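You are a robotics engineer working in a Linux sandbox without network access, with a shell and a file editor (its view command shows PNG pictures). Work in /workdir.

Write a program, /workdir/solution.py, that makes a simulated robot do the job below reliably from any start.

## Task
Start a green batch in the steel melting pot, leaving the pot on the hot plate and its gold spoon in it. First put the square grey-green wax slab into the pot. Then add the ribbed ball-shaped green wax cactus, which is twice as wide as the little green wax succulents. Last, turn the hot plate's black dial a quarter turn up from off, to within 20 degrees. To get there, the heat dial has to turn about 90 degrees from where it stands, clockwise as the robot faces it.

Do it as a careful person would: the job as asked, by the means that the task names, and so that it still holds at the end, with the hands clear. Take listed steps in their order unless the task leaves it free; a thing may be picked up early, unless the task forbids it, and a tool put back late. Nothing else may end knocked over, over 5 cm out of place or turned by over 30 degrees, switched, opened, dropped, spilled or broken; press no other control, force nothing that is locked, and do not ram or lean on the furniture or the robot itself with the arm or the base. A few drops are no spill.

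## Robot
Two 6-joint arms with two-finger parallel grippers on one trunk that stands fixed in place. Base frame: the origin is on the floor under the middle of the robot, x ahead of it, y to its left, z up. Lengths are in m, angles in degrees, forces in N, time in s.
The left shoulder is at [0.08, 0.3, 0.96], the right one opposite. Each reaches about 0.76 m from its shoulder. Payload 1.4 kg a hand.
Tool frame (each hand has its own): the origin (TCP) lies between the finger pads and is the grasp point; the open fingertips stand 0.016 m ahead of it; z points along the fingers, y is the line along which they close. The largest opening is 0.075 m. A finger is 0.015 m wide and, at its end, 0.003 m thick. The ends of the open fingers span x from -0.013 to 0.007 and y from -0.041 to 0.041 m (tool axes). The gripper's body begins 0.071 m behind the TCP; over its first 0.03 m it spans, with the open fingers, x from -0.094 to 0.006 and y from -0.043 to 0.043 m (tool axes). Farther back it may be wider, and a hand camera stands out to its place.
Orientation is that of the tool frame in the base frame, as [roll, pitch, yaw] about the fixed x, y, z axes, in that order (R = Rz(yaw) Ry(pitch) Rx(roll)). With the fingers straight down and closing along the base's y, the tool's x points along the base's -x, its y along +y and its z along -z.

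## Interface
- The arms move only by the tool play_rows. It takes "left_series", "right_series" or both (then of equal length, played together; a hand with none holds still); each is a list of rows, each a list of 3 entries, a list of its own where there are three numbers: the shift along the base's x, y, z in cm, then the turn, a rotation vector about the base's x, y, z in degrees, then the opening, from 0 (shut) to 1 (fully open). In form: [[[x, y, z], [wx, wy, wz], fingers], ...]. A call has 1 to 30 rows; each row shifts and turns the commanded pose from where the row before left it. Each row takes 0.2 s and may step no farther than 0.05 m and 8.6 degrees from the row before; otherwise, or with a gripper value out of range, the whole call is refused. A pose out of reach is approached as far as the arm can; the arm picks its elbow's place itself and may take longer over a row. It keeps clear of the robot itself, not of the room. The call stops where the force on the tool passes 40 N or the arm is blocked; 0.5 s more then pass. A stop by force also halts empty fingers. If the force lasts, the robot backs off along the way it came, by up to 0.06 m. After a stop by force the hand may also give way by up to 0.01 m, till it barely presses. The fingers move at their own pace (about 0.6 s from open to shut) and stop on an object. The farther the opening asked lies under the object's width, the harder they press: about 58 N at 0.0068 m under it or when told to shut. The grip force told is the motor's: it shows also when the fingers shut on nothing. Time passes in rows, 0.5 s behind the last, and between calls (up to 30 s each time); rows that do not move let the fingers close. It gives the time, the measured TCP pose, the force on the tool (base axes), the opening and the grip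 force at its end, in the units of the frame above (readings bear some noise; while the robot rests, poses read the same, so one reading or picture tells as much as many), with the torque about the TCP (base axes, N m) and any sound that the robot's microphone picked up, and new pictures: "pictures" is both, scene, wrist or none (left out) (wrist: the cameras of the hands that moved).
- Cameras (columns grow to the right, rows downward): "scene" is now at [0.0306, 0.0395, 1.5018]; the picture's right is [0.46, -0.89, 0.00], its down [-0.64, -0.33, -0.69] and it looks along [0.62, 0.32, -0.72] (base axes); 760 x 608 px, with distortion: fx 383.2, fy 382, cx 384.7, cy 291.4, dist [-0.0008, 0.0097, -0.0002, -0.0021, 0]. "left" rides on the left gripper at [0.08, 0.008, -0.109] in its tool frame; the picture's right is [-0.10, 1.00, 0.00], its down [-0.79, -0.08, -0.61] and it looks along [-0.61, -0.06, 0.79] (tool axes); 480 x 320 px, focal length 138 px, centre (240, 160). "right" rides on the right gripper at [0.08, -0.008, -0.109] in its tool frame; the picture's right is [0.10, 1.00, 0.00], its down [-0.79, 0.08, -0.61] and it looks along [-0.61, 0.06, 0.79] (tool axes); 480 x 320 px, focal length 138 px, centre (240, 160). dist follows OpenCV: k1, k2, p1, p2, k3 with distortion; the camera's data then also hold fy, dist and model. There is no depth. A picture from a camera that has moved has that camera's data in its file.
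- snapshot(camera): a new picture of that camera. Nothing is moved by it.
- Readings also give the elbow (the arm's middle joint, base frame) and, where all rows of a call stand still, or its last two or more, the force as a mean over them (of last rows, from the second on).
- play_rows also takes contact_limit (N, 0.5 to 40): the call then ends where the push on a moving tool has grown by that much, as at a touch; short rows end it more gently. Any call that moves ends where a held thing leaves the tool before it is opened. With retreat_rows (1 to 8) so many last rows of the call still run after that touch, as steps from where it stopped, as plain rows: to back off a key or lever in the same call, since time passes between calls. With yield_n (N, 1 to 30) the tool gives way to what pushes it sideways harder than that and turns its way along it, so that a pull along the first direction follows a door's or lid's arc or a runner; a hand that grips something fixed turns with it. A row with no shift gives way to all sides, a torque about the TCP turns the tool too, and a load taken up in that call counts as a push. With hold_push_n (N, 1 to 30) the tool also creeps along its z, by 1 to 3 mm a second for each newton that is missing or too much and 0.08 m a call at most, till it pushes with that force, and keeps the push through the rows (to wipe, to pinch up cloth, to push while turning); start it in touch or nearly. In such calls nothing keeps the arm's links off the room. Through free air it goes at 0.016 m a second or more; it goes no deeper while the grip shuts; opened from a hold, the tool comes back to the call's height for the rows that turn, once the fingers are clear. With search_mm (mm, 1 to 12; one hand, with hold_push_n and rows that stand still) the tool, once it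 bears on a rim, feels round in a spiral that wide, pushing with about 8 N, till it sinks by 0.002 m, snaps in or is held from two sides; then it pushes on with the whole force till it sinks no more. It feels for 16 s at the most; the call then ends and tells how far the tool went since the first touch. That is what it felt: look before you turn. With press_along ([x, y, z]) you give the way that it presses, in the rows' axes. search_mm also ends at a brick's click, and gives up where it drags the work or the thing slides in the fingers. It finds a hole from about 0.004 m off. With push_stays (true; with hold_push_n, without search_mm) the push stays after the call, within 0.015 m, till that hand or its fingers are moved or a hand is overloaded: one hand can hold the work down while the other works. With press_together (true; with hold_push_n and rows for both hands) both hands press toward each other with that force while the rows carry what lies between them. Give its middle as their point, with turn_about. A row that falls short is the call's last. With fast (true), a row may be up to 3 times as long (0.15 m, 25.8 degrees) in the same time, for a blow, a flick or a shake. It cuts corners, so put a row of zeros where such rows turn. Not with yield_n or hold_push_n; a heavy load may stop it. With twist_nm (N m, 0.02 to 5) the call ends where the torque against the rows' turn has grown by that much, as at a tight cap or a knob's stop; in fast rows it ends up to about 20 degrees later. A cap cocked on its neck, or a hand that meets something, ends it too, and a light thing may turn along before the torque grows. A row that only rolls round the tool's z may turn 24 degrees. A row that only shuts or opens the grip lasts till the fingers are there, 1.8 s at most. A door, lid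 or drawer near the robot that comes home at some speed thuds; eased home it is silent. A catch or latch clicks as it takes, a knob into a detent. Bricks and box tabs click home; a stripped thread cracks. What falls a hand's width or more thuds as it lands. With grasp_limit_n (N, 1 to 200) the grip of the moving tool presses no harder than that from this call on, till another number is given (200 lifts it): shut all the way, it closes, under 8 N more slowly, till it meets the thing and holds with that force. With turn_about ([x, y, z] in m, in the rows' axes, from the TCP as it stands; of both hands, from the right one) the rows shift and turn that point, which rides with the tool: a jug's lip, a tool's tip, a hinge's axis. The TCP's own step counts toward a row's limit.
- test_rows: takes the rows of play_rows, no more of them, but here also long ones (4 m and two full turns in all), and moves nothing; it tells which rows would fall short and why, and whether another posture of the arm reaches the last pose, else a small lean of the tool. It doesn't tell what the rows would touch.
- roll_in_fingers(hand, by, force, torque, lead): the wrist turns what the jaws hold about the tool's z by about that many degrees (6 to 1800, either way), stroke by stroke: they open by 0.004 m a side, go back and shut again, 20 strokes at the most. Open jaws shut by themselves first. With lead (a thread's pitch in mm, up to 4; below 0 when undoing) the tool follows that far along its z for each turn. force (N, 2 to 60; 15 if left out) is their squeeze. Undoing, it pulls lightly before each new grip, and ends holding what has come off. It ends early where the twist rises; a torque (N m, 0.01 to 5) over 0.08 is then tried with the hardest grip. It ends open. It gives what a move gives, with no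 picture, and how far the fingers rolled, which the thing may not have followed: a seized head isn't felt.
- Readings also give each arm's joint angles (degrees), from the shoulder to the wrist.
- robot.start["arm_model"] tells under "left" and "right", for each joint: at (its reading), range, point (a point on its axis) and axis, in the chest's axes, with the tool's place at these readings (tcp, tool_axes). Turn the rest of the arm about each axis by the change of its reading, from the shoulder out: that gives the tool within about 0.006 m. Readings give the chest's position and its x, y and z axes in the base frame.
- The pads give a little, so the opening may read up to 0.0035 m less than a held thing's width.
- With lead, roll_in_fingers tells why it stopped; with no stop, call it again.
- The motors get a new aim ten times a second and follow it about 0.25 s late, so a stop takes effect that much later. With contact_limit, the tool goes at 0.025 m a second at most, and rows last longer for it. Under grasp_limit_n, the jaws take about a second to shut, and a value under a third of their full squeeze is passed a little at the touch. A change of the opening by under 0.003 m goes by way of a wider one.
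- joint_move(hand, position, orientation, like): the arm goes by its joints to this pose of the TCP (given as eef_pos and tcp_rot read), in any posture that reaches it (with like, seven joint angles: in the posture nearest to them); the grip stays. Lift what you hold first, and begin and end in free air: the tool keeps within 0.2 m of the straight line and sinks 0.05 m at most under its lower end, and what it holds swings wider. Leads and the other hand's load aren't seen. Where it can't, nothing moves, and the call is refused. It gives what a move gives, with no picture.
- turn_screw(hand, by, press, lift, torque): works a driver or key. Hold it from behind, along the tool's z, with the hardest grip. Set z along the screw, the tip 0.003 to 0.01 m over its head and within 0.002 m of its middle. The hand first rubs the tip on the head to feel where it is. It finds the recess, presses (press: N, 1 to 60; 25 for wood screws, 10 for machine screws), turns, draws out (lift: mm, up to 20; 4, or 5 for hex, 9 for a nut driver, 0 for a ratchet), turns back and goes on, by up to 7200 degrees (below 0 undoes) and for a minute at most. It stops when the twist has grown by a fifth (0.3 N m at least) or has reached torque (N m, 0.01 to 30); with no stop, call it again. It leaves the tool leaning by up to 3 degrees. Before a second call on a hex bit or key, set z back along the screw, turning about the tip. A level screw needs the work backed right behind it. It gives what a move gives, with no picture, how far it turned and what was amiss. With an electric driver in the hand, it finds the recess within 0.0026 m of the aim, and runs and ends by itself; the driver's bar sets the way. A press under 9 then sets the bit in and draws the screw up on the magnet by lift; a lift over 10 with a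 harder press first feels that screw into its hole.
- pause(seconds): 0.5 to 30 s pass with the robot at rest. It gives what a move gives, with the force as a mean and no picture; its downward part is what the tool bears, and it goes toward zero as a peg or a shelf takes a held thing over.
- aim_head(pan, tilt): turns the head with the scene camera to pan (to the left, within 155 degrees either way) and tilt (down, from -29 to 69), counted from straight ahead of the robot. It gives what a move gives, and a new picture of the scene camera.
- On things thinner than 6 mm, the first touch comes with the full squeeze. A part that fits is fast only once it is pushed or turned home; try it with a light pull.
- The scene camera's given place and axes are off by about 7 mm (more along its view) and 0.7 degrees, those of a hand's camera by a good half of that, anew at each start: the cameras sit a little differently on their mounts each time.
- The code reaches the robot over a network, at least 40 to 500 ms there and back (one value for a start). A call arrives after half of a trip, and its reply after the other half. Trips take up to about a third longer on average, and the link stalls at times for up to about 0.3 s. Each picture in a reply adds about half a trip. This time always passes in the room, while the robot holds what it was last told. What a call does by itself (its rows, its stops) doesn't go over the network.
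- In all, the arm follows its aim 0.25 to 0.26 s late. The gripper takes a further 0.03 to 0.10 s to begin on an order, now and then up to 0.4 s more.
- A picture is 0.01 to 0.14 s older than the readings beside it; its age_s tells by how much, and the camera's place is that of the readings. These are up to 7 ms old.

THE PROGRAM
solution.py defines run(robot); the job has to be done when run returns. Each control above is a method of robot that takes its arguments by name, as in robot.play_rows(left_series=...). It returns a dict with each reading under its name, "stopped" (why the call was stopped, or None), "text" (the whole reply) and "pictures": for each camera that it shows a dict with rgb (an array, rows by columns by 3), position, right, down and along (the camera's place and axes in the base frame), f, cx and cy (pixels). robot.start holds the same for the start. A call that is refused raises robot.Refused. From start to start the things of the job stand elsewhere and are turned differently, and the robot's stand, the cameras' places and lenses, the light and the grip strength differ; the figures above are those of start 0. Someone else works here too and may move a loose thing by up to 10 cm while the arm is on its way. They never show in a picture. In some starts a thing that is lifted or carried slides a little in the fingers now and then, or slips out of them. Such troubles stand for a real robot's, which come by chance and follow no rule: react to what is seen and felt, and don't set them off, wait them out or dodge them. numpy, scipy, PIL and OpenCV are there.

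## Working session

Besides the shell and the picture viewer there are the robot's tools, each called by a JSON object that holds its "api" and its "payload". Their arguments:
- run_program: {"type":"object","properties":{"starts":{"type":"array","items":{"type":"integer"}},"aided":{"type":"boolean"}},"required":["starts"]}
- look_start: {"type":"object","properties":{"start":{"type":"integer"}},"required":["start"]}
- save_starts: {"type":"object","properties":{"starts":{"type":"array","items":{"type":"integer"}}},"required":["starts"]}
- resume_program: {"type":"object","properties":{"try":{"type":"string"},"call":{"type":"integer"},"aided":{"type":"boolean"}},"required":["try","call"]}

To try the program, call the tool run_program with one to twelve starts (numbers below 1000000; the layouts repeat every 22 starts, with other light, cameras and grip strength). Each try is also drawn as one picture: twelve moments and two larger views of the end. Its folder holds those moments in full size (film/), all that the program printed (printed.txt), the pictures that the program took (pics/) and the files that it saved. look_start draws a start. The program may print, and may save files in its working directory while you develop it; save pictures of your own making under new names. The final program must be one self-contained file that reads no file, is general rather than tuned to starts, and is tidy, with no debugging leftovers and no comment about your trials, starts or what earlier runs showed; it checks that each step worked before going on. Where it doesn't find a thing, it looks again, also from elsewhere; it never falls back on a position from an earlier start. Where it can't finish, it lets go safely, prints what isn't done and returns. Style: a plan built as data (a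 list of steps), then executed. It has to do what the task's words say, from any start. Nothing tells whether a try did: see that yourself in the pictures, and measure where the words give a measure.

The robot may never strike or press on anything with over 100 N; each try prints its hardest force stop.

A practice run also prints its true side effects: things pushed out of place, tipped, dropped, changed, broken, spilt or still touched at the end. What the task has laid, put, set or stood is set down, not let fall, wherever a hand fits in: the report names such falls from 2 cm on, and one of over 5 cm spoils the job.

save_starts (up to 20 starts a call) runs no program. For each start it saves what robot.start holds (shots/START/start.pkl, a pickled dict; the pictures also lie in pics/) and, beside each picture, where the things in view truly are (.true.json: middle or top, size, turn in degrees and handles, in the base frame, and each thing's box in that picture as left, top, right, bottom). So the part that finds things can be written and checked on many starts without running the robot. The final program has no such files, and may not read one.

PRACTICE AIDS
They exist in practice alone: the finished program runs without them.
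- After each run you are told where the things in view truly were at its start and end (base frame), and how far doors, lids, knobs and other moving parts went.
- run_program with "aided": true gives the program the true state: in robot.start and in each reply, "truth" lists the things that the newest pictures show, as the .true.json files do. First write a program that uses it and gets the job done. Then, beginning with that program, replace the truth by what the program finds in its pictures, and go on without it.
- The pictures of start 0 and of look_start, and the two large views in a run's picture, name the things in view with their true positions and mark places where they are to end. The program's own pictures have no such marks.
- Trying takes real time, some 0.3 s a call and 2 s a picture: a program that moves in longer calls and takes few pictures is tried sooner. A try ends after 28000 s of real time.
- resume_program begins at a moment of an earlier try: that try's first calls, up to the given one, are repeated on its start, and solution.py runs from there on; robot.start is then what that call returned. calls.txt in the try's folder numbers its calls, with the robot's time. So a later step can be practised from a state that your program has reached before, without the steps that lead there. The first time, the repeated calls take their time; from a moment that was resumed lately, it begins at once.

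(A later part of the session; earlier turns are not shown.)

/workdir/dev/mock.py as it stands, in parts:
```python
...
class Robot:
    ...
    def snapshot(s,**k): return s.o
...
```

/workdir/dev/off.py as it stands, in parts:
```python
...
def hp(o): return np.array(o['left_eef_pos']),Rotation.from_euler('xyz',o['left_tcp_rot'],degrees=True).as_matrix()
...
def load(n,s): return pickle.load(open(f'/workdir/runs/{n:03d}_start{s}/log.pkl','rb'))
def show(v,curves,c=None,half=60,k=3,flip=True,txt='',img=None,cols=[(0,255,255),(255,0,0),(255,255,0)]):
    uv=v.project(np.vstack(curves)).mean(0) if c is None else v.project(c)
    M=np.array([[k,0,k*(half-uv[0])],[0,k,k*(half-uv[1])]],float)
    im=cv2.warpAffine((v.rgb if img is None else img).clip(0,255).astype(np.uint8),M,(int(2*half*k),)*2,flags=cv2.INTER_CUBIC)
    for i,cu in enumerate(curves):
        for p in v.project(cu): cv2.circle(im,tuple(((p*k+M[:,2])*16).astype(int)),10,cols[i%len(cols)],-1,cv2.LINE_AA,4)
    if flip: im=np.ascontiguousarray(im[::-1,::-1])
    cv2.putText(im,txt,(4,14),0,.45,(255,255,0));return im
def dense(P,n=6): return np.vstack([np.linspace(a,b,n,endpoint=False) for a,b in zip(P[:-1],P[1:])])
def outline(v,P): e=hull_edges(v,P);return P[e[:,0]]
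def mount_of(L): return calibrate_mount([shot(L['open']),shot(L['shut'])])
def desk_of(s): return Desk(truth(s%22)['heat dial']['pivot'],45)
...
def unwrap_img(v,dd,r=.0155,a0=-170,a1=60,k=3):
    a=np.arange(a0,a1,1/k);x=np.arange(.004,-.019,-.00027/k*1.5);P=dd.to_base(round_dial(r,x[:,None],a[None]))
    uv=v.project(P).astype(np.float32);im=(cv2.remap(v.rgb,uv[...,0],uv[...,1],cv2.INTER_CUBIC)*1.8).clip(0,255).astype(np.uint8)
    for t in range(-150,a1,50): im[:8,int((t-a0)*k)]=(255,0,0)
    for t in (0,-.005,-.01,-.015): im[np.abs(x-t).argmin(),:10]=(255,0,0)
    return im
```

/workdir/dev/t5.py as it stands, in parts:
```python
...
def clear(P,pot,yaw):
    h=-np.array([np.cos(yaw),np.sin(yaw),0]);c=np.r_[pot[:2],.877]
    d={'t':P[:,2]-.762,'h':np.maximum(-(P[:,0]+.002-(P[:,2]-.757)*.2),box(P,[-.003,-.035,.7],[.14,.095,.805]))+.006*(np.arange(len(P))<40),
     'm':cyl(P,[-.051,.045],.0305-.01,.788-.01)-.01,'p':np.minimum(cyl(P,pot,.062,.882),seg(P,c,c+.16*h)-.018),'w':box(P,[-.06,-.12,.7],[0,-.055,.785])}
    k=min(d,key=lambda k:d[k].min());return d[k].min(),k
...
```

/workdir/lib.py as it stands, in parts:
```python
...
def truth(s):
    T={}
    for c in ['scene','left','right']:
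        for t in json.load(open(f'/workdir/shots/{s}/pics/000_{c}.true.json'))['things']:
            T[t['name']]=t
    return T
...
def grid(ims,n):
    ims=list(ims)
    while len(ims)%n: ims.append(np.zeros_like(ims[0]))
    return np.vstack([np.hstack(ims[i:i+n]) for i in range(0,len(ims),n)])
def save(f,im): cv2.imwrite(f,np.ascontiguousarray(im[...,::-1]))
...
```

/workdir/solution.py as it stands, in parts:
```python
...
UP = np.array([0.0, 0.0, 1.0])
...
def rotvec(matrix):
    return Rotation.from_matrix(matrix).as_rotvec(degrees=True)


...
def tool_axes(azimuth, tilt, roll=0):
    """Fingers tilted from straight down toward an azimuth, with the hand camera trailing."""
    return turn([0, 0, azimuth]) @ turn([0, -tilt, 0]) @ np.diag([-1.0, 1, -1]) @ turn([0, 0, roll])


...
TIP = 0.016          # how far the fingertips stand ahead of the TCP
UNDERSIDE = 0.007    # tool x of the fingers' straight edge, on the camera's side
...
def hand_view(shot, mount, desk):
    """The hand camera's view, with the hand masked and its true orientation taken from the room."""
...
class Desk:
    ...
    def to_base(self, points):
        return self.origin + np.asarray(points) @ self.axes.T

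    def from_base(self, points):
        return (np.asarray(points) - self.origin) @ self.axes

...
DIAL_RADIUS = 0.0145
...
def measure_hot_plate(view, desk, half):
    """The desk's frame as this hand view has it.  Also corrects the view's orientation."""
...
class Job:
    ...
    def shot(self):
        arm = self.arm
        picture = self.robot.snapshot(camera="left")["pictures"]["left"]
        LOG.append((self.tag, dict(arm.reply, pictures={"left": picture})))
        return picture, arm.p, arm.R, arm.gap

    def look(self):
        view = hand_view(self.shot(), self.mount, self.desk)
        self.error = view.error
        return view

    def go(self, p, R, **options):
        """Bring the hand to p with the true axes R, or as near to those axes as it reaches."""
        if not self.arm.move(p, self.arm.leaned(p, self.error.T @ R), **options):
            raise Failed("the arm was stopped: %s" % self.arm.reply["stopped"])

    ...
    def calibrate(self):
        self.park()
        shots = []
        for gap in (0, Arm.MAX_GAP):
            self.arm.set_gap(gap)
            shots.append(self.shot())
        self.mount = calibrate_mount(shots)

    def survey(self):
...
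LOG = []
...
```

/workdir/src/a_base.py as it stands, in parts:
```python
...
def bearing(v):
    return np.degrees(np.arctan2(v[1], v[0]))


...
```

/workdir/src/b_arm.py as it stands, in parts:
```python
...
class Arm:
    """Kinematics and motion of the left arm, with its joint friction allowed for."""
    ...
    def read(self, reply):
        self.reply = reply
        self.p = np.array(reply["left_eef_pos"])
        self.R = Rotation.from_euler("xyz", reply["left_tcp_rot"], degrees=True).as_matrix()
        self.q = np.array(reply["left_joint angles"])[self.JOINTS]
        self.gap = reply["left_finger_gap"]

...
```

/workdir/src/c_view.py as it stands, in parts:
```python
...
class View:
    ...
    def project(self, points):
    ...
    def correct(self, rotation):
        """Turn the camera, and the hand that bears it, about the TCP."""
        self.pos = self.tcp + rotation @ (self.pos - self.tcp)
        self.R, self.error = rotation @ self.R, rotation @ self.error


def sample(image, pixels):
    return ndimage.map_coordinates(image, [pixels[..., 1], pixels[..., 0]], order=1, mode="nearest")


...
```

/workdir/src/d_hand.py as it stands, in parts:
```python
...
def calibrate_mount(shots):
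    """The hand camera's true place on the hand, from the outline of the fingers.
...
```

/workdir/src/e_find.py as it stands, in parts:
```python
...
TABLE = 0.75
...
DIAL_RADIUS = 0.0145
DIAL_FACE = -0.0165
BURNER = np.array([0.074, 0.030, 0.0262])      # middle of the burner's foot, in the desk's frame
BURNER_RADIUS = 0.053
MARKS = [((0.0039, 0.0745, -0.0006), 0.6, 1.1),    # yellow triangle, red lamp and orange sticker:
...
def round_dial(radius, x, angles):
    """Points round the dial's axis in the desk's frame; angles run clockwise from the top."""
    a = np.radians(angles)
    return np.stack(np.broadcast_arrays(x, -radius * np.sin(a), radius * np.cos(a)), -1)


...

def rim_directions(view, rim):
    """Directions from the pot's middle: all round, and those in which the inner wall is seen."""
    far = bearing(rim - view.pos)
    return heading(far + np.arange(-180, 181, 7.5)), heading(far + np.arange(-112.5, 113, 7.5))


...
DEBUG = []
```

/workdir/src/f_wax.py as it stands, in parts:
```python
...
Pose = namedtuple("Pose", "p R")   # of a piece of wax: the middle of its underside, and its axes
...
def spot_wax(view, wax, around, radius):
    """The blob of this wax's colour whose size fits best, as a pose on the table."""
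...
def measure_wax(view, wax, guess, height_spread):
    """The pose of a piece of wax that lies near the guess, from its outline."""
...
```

View /tmp/a.png

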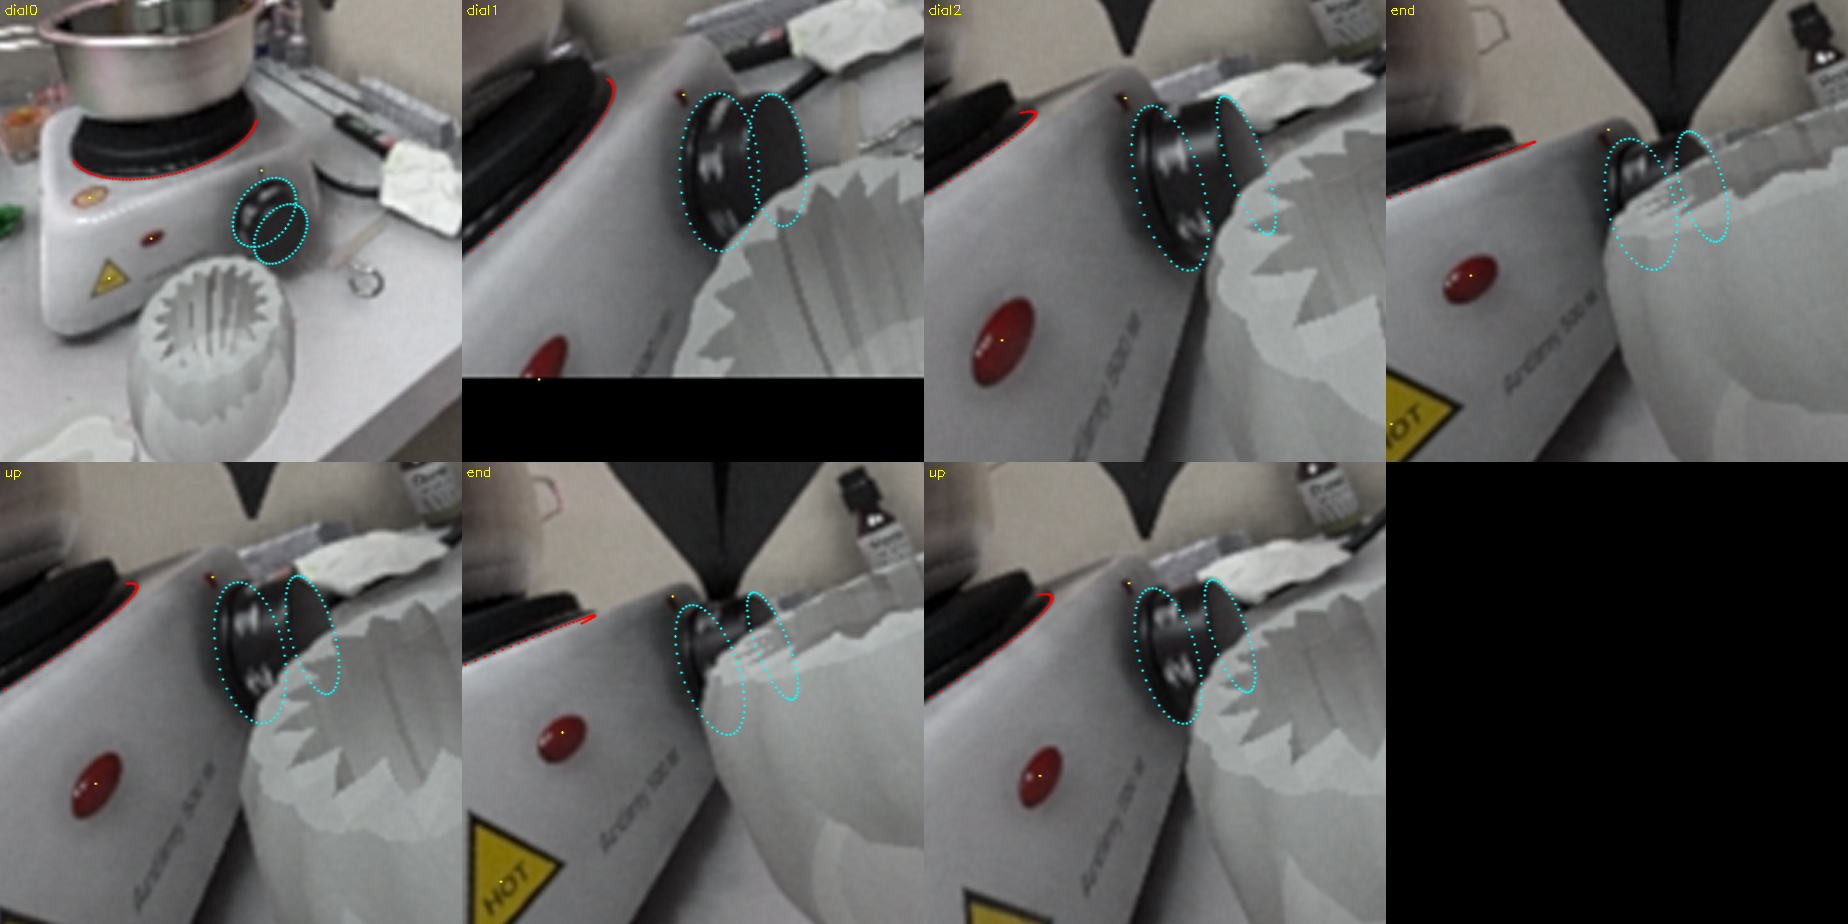

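```bash
cd /workdir; python3 dev/t5.py; cat dev/geo.py | head -40
```

```text
start 0 [0.722 0.109 0.778] [0.0771 0.0285 0.849 ]
gamma       10       20       30       40       50       60       70
al 25 -10t* 57 -13t* 63 -18t* 64 -24t* 61 -32t* 54 -41t* 40 -50t  24
al 30  -7p* 49  -1t* 56  -6t* 57 -14t* 55 -23t* 48 -34t* 30 -45t  30
al 35  -7p* 36   8p* 46   5t* 49  -4t* 47 -14t* 38 -26t  14 -39t   9
al 40  -7p  19   8p* 30  14h* 37   7t* 35  -5t  18 -18t   2 -33t   3
al 45  -7p  10   8p   4  14h  16  14t  18   5t  27 -10t  22 -26t   2
al 55  -7p  10   8p  10  10t  10  10t  10  10t  22   7t  22 -12t  25
start 3 [0.687 0.074 0.778] [0.0771 0.0285 0.849 ]
gamma       10       20       30       40       50       60       70
al 25 -10t* 70 -13t* 73 -18t* 73 -24t* 69 -32t* 62 -41t* 50 -50t  22
al 30  -7p* 63  -1t* 67  -6t* 67 -14t* 64 -23t* 57 -34t* 43 -45t  20
al 35  -7p* 55   8p* 60   5t* 61  -4t* 57 -14t* 49 -26t* 33 -39t  22
al 40  -7p* 43   8p* 50  14h* 52   7t* 48  -5t* 39 -18t  14 -33t  11
al 45  -7p  14   8p* 35  14h* 39  14t* 35   5t  17 -10t   4 -26t   6
al 55  -7p  10   8p  10  10t  10  10t  22  10t  22   7t  29 -12t   2
start 4 [0.652 0.109 0.778] [ 0.0843 -0.0085  0.849 ]
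gamma       10       20       30       40       50       60       70
al 25 -10t* 88 -13t* 91 -18t* 91 -24t* 89 -32t* 84 -41t* 76 -50t* 64
al 30   3t* 83  -1t* 86  -6t* 87 -14t* 85 -23t* 80 -34t* 72 -45t* 60
al 35   4p* 77  12t* 81   5t* 82  -4t* 80 -14t* 75 -26t* 67 -39t* 56
al 40   2p* 70  14h* 75  14h* 76   7t* 75  -5t* 70 -18t* 62 -33t* 50
al 45   0p* 61  14h* 67  14h* 69  14t* 68   5t* 64 -10t* 56 -26t* 44
al 55  -0p* 33  11t* 45  10t* 50  10t* 51  10t* 47   7t* 39 -12t  14
start 1 [0.616 0.145 0.778] [0.0771 0.0285 0.849 ]
gamma       10       20       30       40       50       60       70
al 25 -10t*103 -13t*106 -18t*106 -24t*105 -32t*101 -41t* 94 -50t* 86
al 30  -7p* 98  -1t*102  -6t*103 -14t*101 -23t* 98 -34t* 91 -45t* 83
al 35  -7p* 94   8p* 98   5t* 99  -4t* 98 -14t* 94 -26t* 88 -39t* 80
al 40  -7p* 88   8p* 92  14h* 94   7t* 93  -5t* 90 -18t* 84 -33t* 77
al 45  -7p* 82   8p* 87  14h* 89  14t* 88   5t* 85 -10t* 80 -26t* 73
al 55  -7p* 66   8p* 72  10t* 76  10t* 76  10t* 75   7t* 71 -12t* 64
start 14 [0.616 0.145 0.778] [0.1074 0.048  0.849 ]
gamma       10       20       30       40       50       60       70
al 25 -16p*103 -14p*106 -18t*106 -24t*105 -32t*101 -41t* 94 -50t* 86
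al 30 -15p* 99 -15p*102  -6t*103 -14t*101 -23t* 98 -34t* 91 -45t* 83
al 35 -17p* 94 -13p* 98  -0p* 99  -4t* 98 -14t* 94 -26t* 88 -39t* 80
al 40 -16p* 88 -12p* 92   2p* 94   7t* 93  -5t* 90 -18t* 84 -33t* 76
al 45 -16p* 82 -12p* 87   4p* 89  13p* 88   5t* 85 -10t* 80 -26t* 73
al 55 -15p* 66 -12p* 72   6p* 76  10t* 77  10t* 75   7t* 71 -12t* 64
start 16 [0.616 0.145 0.778] [0.1038 0.0198 0.849 ]
gamma       10       20       30       40       50       60       70
al 25 -10t*103 -13t*106 -18t*107 -24t*105 -32t*101 -41t* 94 -50t* 86
al 30   3t* 99  -1t*102  -6t*103 -14t*102 -23t* 98 -34t* 92 -45t* 83
al 35   9h* 94  12t* 98   5t* 99  -4t* 98 -14t* 94 -26t* 88 -39t* 80
al 40  10h* 88  14h* 93  14h* 94   7t* 93  -5t* 90 -18t* 85 -33t* 77
al 45  10h* 82  14h* 87  14h* 89  14t* 88   5t* 86 -10t* 80 -26t* 73
al 55  -3p* 66  11t* 73  10t* 76  10t* 77  10t* 75   7t* 71 -12t* 64
start 17 [0.652 0.251 0.778] [0.1059 0.026  0.849 ]
gamma       10       20       30       40       50       60       70
al 25 -10t* 94 -13t*100 -18t*103 -24t*104 -32t*102 -41t* 98 -50t* 91
al 30   3t* 90  -1t* 96  -6t*100 -14t*101 -23t*100 -34t* 96 -45t* 89
al 35   9h* 85  12t* 92   5t* 96  -4t* 98 -14t* 97 -26t* 93 -39t* 87
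al 40  10h* 80  14h* 87  14h* 92   7t* 94  -5t* 93 -18t* 90 -33t* 84
al 45  10h* 73  14h* 82  14h* 87  14t* 90   5t* 89 -10t* 87 -26t* 81
al 55  -9p* 57  11t* 68  10t* 76  10t* 80  10t* 81   7t* 79 -12t* 75
def hand_points(gap):
    P=[]
    for z in [.016,.011,.005,-.002,-.01,-.018,-.026,-.034,-.041,-.0476,-.054,-.066]:
        t=np.interp(z,[-.0476,-.01,.016],[.0225,.006,.0025]);xb=np.interp(z,[-.053,-.045,-.03,.016],[-.094,-.068,-.0476,-.006])
        for x in np.linspace(xb,.007,2+int((.007-xb)/.012)):
            for s in (1,-1): P+=[[x,s*(gap/2+t),z]]
        for x in (xb,.007):
            for s in (1,-1): P+=[[x,s*gap/2,z]]
    nf=len(P)
    for z in (-.064,-.09):
        for y in np.linspace(-.045,.045,8): P+=[[.008,y,z],[-.094,y,z]]
        for x in np.linspace(-.094,.008,8)[1:-1]: P+=[[x,.045,z],[x,-.045,z]]
    for z in (-.11,-.14,-.17,-.2):
        for a in np.arange(8)*np.pi/4: P+=[[-.044+.031*np.cos(a),.031*np.sin(a),z]]
    for x in np.arange(-.01,.08,.008): P+=[[x,.014,-.12],[x,.002,-.12],[x,.008,-.131]]
    for x,z in [(.075,-.122),(.09,-.108),(.108,-.126),(.092,-.141)]:
        for y in (-.007,.008,.023): P+=[[x,y,z]]
    return np.array(P),nf
def seg(P,a,b):
    a=np.array(a);d=np.array(b)-a;t=np.clip((P-a)@d/(d@d),0,1);return np.linalg.norm(P-a-t[...,None]*d,axis=-1)
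def box(P,lo,hi):
    q=np.maximum(np.array(lo)-P,P-np.array(hi));return np.linalg.norm(np.maximum(q,0),axis=-1)+np.minimum(q.max(-1),0)
def cyl(P,c,r,top):
    a=np.hypot(P[...,0]-c[0],P[...,1]-c[1])-r;b=P[...,2]-top
    return np.hypot(np.maximum(a,0),np.maximum(b,0))+np.minimum(np.maximum(a,b),0)
```

```bash
cd /workdir; cat > dev/x3.py <<'E'
import pickle
def roll_axes(A,al,ga):
    n=np.array([0,-np.sin(np.radians(al)),np.cos(np.radians(al))]);t=np.cross([1,0,0],n)
    z=np.cos(np.radians(ga))*t+np.sin(np.radians(ga))*np.array([1,0,0])
    return A@np.stack([-n,np.cross(z,-n),z],1),A@n,A@t
def run(robot):
  J=Job(robot);J.tag='cal';arm=J.arm
  try:
    J.calibrate();J.survey();arm.grip=0
    J.go(np.array([.37,.3,.99]),tool_axes(0,30))
    J.tag='dial0';J.go(J.desk.to_base([-.09,.02,.14]),tool_axes(15,45))
    def ang():
        o=robot.snapshot(camera='left');return [t['now'] for t in o['truth'] if t['name']=='heat dial']
    def see(h):
        v=J.look();d=measure_hot_plate(v,J.desk,h);J.error=v.error;a=ang();LOG[-1][1]['angle']=a
        print(J.tag,(J.desk.from_base(d.origin)*1e3).round(1),rotvec(v.error).round(1),a);J.desk=d
    see(.04)
    R,n,t=roll_axes(J.desk.axes,45,33)
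    def at(lift,L,x=-.0055): return J.desk.to_base([x,0,0])+(DIAL_RADIUS+lift)*n+L*t-R@[UNDERSIDE,0,TIP]
    J.tag='dial1';J.go(at(.03,.003,-.03)+.025*UP,R);see(.016)
    J.tag='dial2';J.go(at(.012,.003)+.015*UP,R,straight=True,speed=.05,exact=True);see(.008)
    B=np.array([J.desk.axes[:,0],n,t])
    for pen in (.005,.010,.015):
        J.go(at(.005,.003),R,straight=True,speed=.05,exact=True)
        for L in (.003,.007,.011,.015,.019):
            J.go(at(-pen,L),R,straight=True,speed=.02)
            J.tag='press';v=hand_view(J.shot(),J.mount,J.desk);d=measure_hot_plate(v,J.desk,.008)
            e=arm.p-at(0,0)
            print(pen,L,(B@e*1e3).round(1),None if d is None else (B@(e+J.desk.origin-d.origin)*1e3).round(1),rotvec(v.error).round(1),(B@arm.reply['left_ft_force']).round(1),ang())
        J.go(at(.01,.017),R,straight=True,speed=.03,rest=0)
        J.tag='up';J.go(at(.012,.003)+.015*UP,R,straight=True,speed=.05,exact=True);see(.008)
    J.go(at(.03,.003,-.03)+.025*UP,R);J.tag='dial1';see(.01)
    J.go(J.desk.to_base([-.09,.02,.14]),tool_axes(15,45))
  finally: pickle.dump(LOG,open('log.pkl','wb'))
E
cat src/[a-y]_*.py dev/x3.py > solution.py
```

```text
(no output)
```

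{"api": "run_program", "payload": {"starts": [1], "aided": true}}

```text
start 1: the program ran to its end; ended at 99 s after 88 calls; force stops 0; side effects: none; picture: runs/011_start1/film.png
truly, at the start (base frame, m): grey-green wax slab middle [0.403, 0.12, 0.759], turned -45.0 degrees; steel melting pot middle [0.62, 0.248, 0.849], turned -43.0 degrees; green wax cactus middle [0.405, 0.483, 0.764], turned -37.0 degrees; heat dial middle [0.61, 0.138, 0.778], turned to 0.0 degrees (shut 0.0, open 252.0); lime wax heart middle [0.466, 0.419, 0.81], turned -156.0 degrees; flat daisy mould middle [0.484, 0.256, 0.755], turned -32.0 degrees; lime wax heart middle [0.479, 0.415, 0.803], turned 122.0 degrees; rose-shaped wax succulent middle [0.473, 0.378, 0.759], turned -45.0 degrees; pointed wax succulent middle [0.495, 0.356, 0.758], turned -45.0 degrees; lime wax heart middle [0.478, 0.435, 0.808], turned 72.0 degrees; tulip glass of lime hearts middle [0.478, 0.423, 0.777], turned 6.0 degrees; pink heart mould middle [0.336, 0.419, 0.756], turned -42.0 degrees; plump-leaved wax succulent middle [0.526, 0.346, 0.757], turned -45.0 degrees; ochre wax heart middle [0.437, 0.435, 0.754], turned 155.0 degrees; tulip glass of sage hearts middle [0.521, 0.397, 0.777], turned -11.0 degrees; bead-leaved wax succulent middle [0.55, 0.33, 0.757], turned -45.0 degrees
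truly, at the end (base frame, m): grey-green wax slab middle [0.403, 0.12, 0.759], turned -45.0 degrees; steel melting pot middle [0.62, 0.248, 0.849], turned -43.0 degrees; heat dial middle [0.61, 0.138, 0.778], turned to 61.8 degrees (shut 0.0, open 252.0); cactus mould middle [0.549, 0.141, 0.769], turned -45.0 degrees; long gold spoon middle [0.665, 0.186, 0.863], turned -86.0 degrees; steel cup hook middle [0.613, 0.094, 0.752], turned -45.0 degrees; small flower mould middle [0.508, 0.178, 0.756], turned -20.0 degrees; hot plate cord middle [0.666, 0.078, 0.773]; steel wick bar middle [0.639, 0.098, 0.751], turned -33.0 degrees; rose oil bottle cap middle [0.69, 0.0, 0.812], turned -115.0 degrees; electric hot plate middle [0.65, 0.221, 0.783], turned -45.0 degrees; stained crumpled tissue middle [0.685, 0.062, 0.762], its own corners [[0.641, 0.047, 0.759], [0.709, 0.029, 0.754], [0.729, 0.075, 0.761], [0.664, 0.078, 0.755]], 84% lying open; gloves box middle [0.52, -0.422, 0.752], turned -34.0 degrees; white tissue middle [0.551, -0.167, 0.794], its own corners [[0.514, -0.192, 0.772], [0.547, -0.209, 0.779], [0.594, -0.146, 0.784], [0.564, -0.136, 0.763]], 47% lying open; rose oil bottle middle [0.69, 0.0, 0.775], turned -115.0 degrees; flat daisy mould middle [0.484, 0.256, 0.755], turned -32.0 degrees
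truly, parts that move: heat dial turns from 0 (shut) to 252 (open) degrees: 0 at the start, 0 to 61.8 on the way, 61.8 at the end; red power switch turns from -11 (shut) to 11 (open) degrees: 11 at the start, 11 to 11 on the way, 11 at the end
dial0 [ -3.6 -11.4  -1.5] [-2.2 -1.8 -0.5] [0.0]
dial1 [ 3.   2.5 -0.7] [-1.2 -1.2  0.1] [0.0]
dial2 [-0.9  1.  -0.6] [-0.8 -1.6  0.2] [0.0]
0.005 0.003 [0.1 0.8 3.2] [0.2 0.8 3.2] [-1.2 -1.5 -0.3] [0.9 3.4 4.5] [0.9]
0.005 0.007 [0.4 0.7 5.1] [0.8 1.  4.6] [-1.2 -1.3  0.1] [-1.5 -1.5 -4.2] [0.8]
0.005 0.011 [ 0.1  1.1 10.1] [ 1.8  0.7 10.3] [-0.9 -0.4 -0.6] [-1.8 -1.9 -4.5] [4.9]
0.005 0.015 [ 0.9  1.5 13.8] [ 3.1  1.  13.7] [-1.3 -0.  -0.4] [-2.6 -2.8 -5.7] [8.6]
0.005 0.019 [ 0.6  1.9 16.6] [10.1  1.  16.8] [-2.   2.1  5.1] [-0.6 -2.5 -5.8] [11.8]
up [-1.  -0.6  0.5] [-1.1 -1.  -0.1] [11.8]
0.01 0.003 [-0.   0.1  2.8] [-0.4  0.8  3. ] [-1.2 -0.6  0.6] [2.3 3.2 4.4] [12.8]
0.01 0.007 [-0.4  0.   4.4] [0.5 0.6 4.3] [-0.9 -0.4  1.1] [-1.4 -1.6 -5.2] [13.8]
0.01 0.011 [0.1 0.5 9.4] [1.9 0.6 9.5] [-1.3  0.4  0.6] [-1.6 -2.  -5.2] [20.7]
0.01 0.015 [-0.6  0.6 13.1] [ 2.3  0.9 12.1] [-1.6  0.2 -0.3] [-2.5 -4.  -8.3] [24.7]
0.01 0.019 [ 0.9  0.5 15.9] [ 3.2  0.9 14.4] [-3.3  2.7  1. ] [-1.6 -1.2 -4.3] [29.1]
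up [ 0.6  0.6 -0. ] [-1.2 -1.   0. ] [29.2]
0.015 0.003 [ 0.4 -0.3  3.4] [0.6 0.3 3.3] [-1.7  0.8  0.2] [1.  4.1 4.9] [31.7]
0.015 0.007 [ 0.4 -0.3  4.7] [0.8 0.4 4.5] [-1.1 -0.2 -0.2] [-2.4 -2.2 -4.4] [32.3]
0.015 0.011 [ 1.2 -0.1  8.7] [1.9 0.8 7.4] [-2.4  2.1  0.8] [-2.4 -0.7 -5.3] [40.5]
0.015 0.015 [ 1.2  0.6 11.8] [ 8.1  0.9 11.8] [-2.6  3.2  5.2] [-2.1 -0.8 -5.7] [49.1]
0.015 0.019 [ 1.8  0.7 16.7] [ 3.5  1.4 14.5] [-4.8  4.1  0.9] [-0.8 -1.7 -5. ] [60.8]
up [-2.6 -1.1  0.3] [-1.2 -0.9  0.3] [61.8]
dial1 [ 0.7 -1.6 -0.1] [-1.5 -1.  -0.1] [61.8]
```

```bash
cd /workdir; cat > /tmp/a.py <<'E'
exec(open('/workdir/dev/off.py').read())
ims=[]
for n in (10,11):
  L=load(n,1)
  m=calibrate_mount([shot(L[0][1]),shot(L[1][1])])
  d=desk_of(1)
  for t,o in L[3:]:
    if t in('press','end'): continue
    v=hand_view(shot(o),m,d)
    d=measure_hot_plate(v,d,.015)
    im=unwrap_img(v,d,a0=-130,a1=40,k=3);cv2.putText(im,f"{t} {o.get('angle')}",(330,124),0,.5,(255,255,0));ims.append(im)
save('/tmp/a.png',grid(ims,3))
E
python3 /tmp/a.py
```

```text
(no output)
```

View /tmp/a.png

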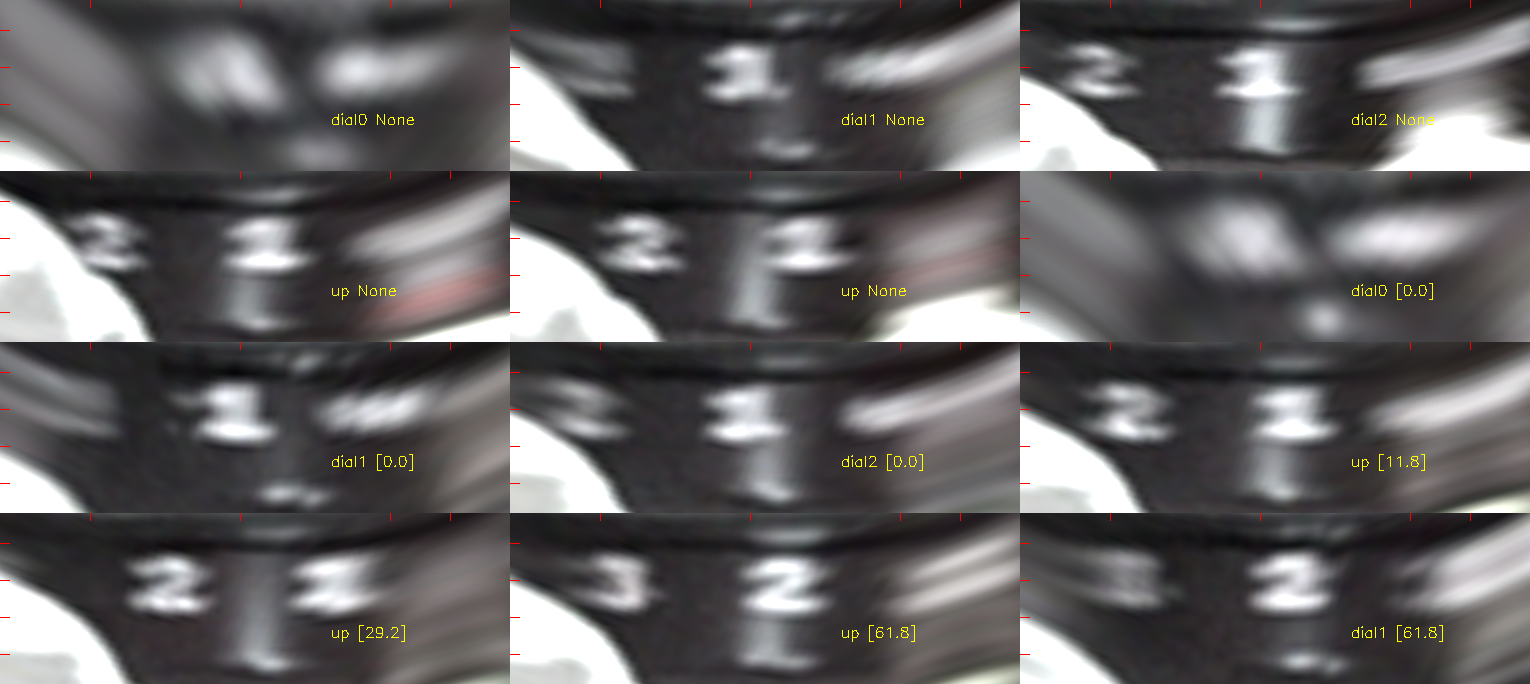

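```bash
cd /workdir; python3 - <<'E'
s=open('src/e_find.py').read()
b=s.index('def rim_directions')
new='''def read_dial(view, desk):
    """The dial's angle, up to whole steps of its scale, from the white figures on its side."""
    eye = desk.from_base(view.pos)
    facing = np.degrees(np.arctan2(-eye[1], eye[2]))
    angles = facing + np.arange(-42.0, 43)

    def band(front, back):
        points = round_dial(DIAL_RADIUS + 0.001, np.linspace(front, back, 8)[:, None], angles)
        return sample(view.grey, view.project(desk.to_base(points))).mean(0)

    figures, gleam = band(-0.0075, -0.0025), band(-0.0125, -0.0105)
    profile = figures - 0.7 * np.minimum(gleam, figures)
    phase, taper = 2 * np.pi * angles / DIAL_STEP, np.cos(np.radians(1.6 * (angles - facing)))
    waves = np.c_[np.cos(phase), np.sin(phase), np.ones(len(phase))]
    (cos, sin, _), miss = np.linalg.lstsq(waves * taper[:, None], profile * taper, rcond=None)[:2]
    clearness = 1 - miss.sum() / np.sum(((profile - profile.mean()) * taper) ** 2)
    DEBUG.append(round(float(clearness), 2))
    return np.arctan2(sin, cos) * DIAL_STEP / (2 * np.pi) if clearness > 0.4 else None


'''
s=s[:b]+new+s[b:]
s=s.replace("DIAL_FACE = -0.0165\n","DIAL_FACE = -0.0165\nDIAL_STEP = 50.4                               # between the figures on the dial's side\n")
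open('src/e_find.py','w').write(s)
E
cat > /tmp/a.py <<'E'
exec(open('/workdir/dev/off.py').read())
for n in (10,11):
  L=load(n,1)
  m=calibrate_mount([shot(L[0][1]),shot(L[1][1])])
  d=desk_of(1)
  for t,o in L[3:]:
    v=hand_view(shot(o),m,d)
    if t in('press','end'):
        p,R=hp(o)
        v=hand_view(shot(o),m,d);v.correct(E@v.error.T)
        for i in range(4): dd=measure_hot_plate(v,d,.008)
        print('   press read',(d.axes.T@rotvec(R@R0.T)).round(1),'err',(d.axes.T@rotvec(v.error@E.T)).round(1),(d.from_base(dd.origin)*1e3).round(1),'cam',(dd.from_base(v.pos)*1e3).round(0),np.array(o['left_joint angles'])[Arm.JOINTS])
        continue
    d=measure_hot_plate(v,d,.015);E=v.error;R0=hp(o)[1]
    a=read_dial(v,d);print(t,o.get('angle'),a and round(a%50.4,1),DEBUG[-1])
for s in (0,4,14,17):
    L=load(9,s);m=mount_of(L);d0=desk_of(s)
    for k in ('dial0','dial1','dial2'):
        v=hand_view(shot(L[k]),m,d0);dd=measure_hot_plate(v,d0,.03);a=read_dial(v,dd);print(s,k,a and round(a,1),DEBUG[-1])
E
python3 /tmp/a.py
```

```text
dial0 None 44.3 0.89
dial1 None 48.0 0.79
dial2 None 49.2 0.8
   press read [ 1.3  0.6 -0.1] err [ 0.8  3.3 -1. ] [-3.9 -0.3  0.9] cam [-60. 110.  24.] [ 22.2  51.3  92.1 -17.5 103.7 -15.2]
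up None 8.6 0.61
   press read [-0.3 -1.3 -1.6] err [ 0.3  2.6 -1.3] [-2.2  0.6 -0.6] cam [-53. 114.  25.] [ 21.5  50.7  93.7 -19.8 102.7 -17.6]
up None 15.4 0.75
dial0 [0.0] 44.8 0.93
dial1 [0.0] 46.7 0.81
dial2 [0.0] 47.3 0.81
   press read [-1.5  0.1 -0.6] err [-0.1  0.4 -0.5] [ 0. -0.  0.] cam [-65. 113.  31.] [ 22.7  50.7  90.3 -12.6 105.9 -16.6]
   press read [-1.3  0.4 -0.3] err [-0.   0.5 -0.1] [-0.4 -0.2 -0.6] cam [-66. 112.  31.] [ 22.8  51.2  89.4 -11.7 105.9 -16.3]
   press read [-1.4  0.4 -0.4] err [ 0.6  0.5 -0.8] [-1.8 -0.1  0.4] cam [-63. 108.  28.] [ 22.9  52.2  88.3 -11.7 106.  -16.2]
   press read [-1.5  0.4 -0.4] err [ 1.   1.7 -0.3] [-2.2 -0.6  0.3] cam [-63. 105.  28.] [ 23.   53.   87.3 -11.5 106.  -16.2]
   press read [-1.5  0.4 -0.4] err [ 0.7  2.4 -0.7] [-2.9 -1.  -0.1] cam [-62. 104.  26.] [ 23.1  53.6  86.5 -11.4 106.  -16.1]
up [11.8] 10.2 0.74
   press read [-1.7 -1.1  0. ] err [0.2 0.5 0.5] [ 0.6  0.5 -0.4] cam [-69. 112.  32.] [ 23.   50.6  91.2 -14.  106.7 -16.5]
   press read [-1.8 -0.9  0.1] err [0.5 0.4 0.8] [-0.4  0.2 -0.6] cam [-69. 111.  31.] [ 23.1  50.9  90.9 -13.9 106.8 -16.3]
   press read [-1.9 -1.   0.1] err [ 0.5  1.  -0.4] [-0.9  0.1 -0.3] cam [-65. 109.  28.] [ 23.2  52.   89.7 -13.9 106.8 -16.3]
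   press read [-1.6 -0.9  0. ] err [ 0.5  1.2 -0.4] [-2.7 -0.5 -0.9] cam [-64. 107.  27.] [ 23.4  52.7  88.5 -13.1 106.9 -16.2]
   press read [-1.5 -0.8  0.1] err [0.9 3.6 0.7] [-2.4 -0.6 -1. ] cam [-65. 104.  28.] [ 23.3  53.5  87.5 -12.8 106.9 -16.2]
up [29.2] 28.0 0.81
   press read [-2.4 -1.2 -0.4] err [ 0.7  1.  -0.2] [-0.   0.3 -0.4] cam [-66. 113.  30.] [ 22.9  50.5  92.5 -16.4 106.3 -17. ]
   press read [-2.  -1.  -0.5] err [ 0.7  0.5 -0.4] [-0.1  0.3 -0.6] cam [-65. 113.  30.] [ 22.9  50.8  91.7 -15.3 106.4 -17. ]
   press read [-2.1 -1.  -0.4] err [1.1 2.  0.2] [-0.8  0.2 -1.1] cam [-65. 109.  29.] [ 22.9  51.7  90.6 -15.3 106.4 -17. ]
   press read [-2.1 -1.  -0.6] err [1.1 3.3 0.4] [-1.3 -0.4 -1. ] cam [-64. 107.  29.] [ 23.   52.3  89.9 -15.3 106.4 -16.9]
   press read [-2.1 -1.  -0.2] err [0.9 5.4 0.6] [-2.1 -0.7 -1.8] cam [-63. 103.  28.] [ 23.2  53.5  88.5 -15.  106.8 -16.7]
up [61.8] 10.9 0.71
dial1 [61.8] 9.9 0.84
0 dial0 -5.4 0.9
0 dial1 -1.6 0.72
0 dial2 3.9 0.66
4 dial0 -4.0 0.86
4 dial1 -1.6 0.67
4 dial2 0.4 0.78
14 dial0 -5.2 0.81
14 dial1 -2.6 0.76
14 dial2 0.1 0.78
17 dial0 -5.9 0.98
17 dial1 -2.8 0.82
17 dial2 -3.3 0.78
```

```bash
cd /workdir; cat > /tmp/a.py <<'E'
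exec(open('/workdir/dev/off.py').read())
ims=[]
for s in (0,4,14,17):
    L=load(9,s);m=mount_of(L);d0=desk_of(s);T=truth(s)
    for k,wax,name in (('slab0',Slab,'grey-green wax slab'),('slab1',Slab,0),('cactus0',Cactus,'green wax cactus'),('cactus1',Cactus,0)):
        if name: c=np.array(T[name]['centre'] if name in T else d0.to_base([.091,.389,0]));c[2]=TABLE
        v=hand_view(shot(L[k]),m,d0);DEBUG.clear()
        p=spot_wax(v,wax,c,.12);q=p and measure_wax(v,wax,p,.02);q=q and measure_wax(v,wax,q,.02)
        print(s,k,'tcp',(v.tcp-c).round(3),'spot',p and ((p.p-c)*1e3).round(1),'fit',q and ((q.p-c)*1e3).round(1),q and round(bearing(q.R[:,0])%90,1),wax is Slab and T['grey-green wax slab']['yaw']%90,DEBUG)
        q=q or p or Pose(c,np.eye(3))
        ims.append(show(v,[dense(np.vstack([outline(v,q.p+wax.outline@q.R.T)]),2)],half=80,k=2.6,txt=f'{s} {k}'))
save('/tmp/a.png',grid(ims,4))
E
python3 /tmp/a.py
```

```text
0 slab0 tcp [ 0.    -0.     0.129] spot [  5.4 -12.8   0. ] fit [  5.  -11.3   2.4] 43.9 45.0 [[0.05], 0.99, 0.99]
0 slab1 tcp [0.001 0.001 0.056] spot [-0.4 -7.5  0. ] fit [ 0.4 -7.8  0.7] 45.3 45.0 [[0.04], 0.91, 0.91]
0 cactus0 tcp [-0.051 -0.023  0.121] spot [-0.1  2.2  0. ] fit [-1.5  1.2  7.8] 1.9 False [[0.13], 0.82, 0.8]
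0 cactus1 tcp [-0.023 -0.011  0.063] spot [ 2.  -0.3  0. ] fit [ 0.2 -0.4  5.7] 3.6 False [[0.13], 0.77, 0.73]
4 slab0 tcp [ 0.001 -0.     0.129] spot [ -0.3 -12.8   0. ] fit [  0.1 -12.9  -0.7] 43.6 44.0 [[0.05], 1.0, 1.0]
4 slab1 tcp [ 0.    -0.001  0.054] spot [ -2.5 -16.4   0. ] fit [ -7.6 -11.7  10.3] 38.6 44.0 [[0.07], 0.8, 0.8]
4 cactus0 tcp [-0.051 -0.024  0.12 ] spot [4.2 8.3 0. ] fit [-4.5  4.4 15.3] 0.8 False [[0.08], 0.84, 0.8]
4 cactus1 tcp [-0.024 -0.011  0.064] spot [5.9 8.7 0. ] fit [-3.   4.6 10.9] 85.1 False [[0.09], 0.68, 0.67]
14 slab0 tcp [0.    0.001 0.129] spot [-1.6 -1.7  0. ] fit [-0.2 -2.6 -2.6] 60.8 60.0 [[0.04], 1.0, 1.0]
14 slab1 tcp [0.001 0.    0.055] spot [-2.2  4.1  0. ] fit [ 2.4  1.8 -3.6] 61.8 60.0 [[0.06], 0.91, 0.92]
14 cactus0 tcp [-0.05  -0.024  0.12 ] spot [-1.9 -2.1  0. ] fit [-1.  -1.6  4.4] 4.2 False [[0.1], 0.85, 0.84]
14 cactus1 tcp [-0.024 -0.011  0.062] spot [-3.  -3.8  0. ] fit [-0.6 -3.1  2.8] 3.1 False [[0.15], 0.71, 0.72]
17 slab0 tcp [-0.    -0.001  0.13 ] spot [-3.4  5.3  0. ] fit [ 0.9  4.6 -7.4] 79.9 79.0 [[0.05], 0.99, 0.99]
17 slab1 tcp [ 0.001 -0.     0.055] spot [-8.5  6.7  0. ] fit [ 2.5  4.4 -7.2] 78.5 79.0 [[0.13], 0.92, 0.93]
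17 cactus0 tcp [-0.051 -0.023  0.121] spot [ -2.5 -17.    0. ] fit [ 13.2 -12.4  -8.9] 1.6 False [[0.21], 0.81, 0.85]
17 cactus1 tcp [-0.023 -0.009  0.066] spot None fit None None False [[0.31]]
```

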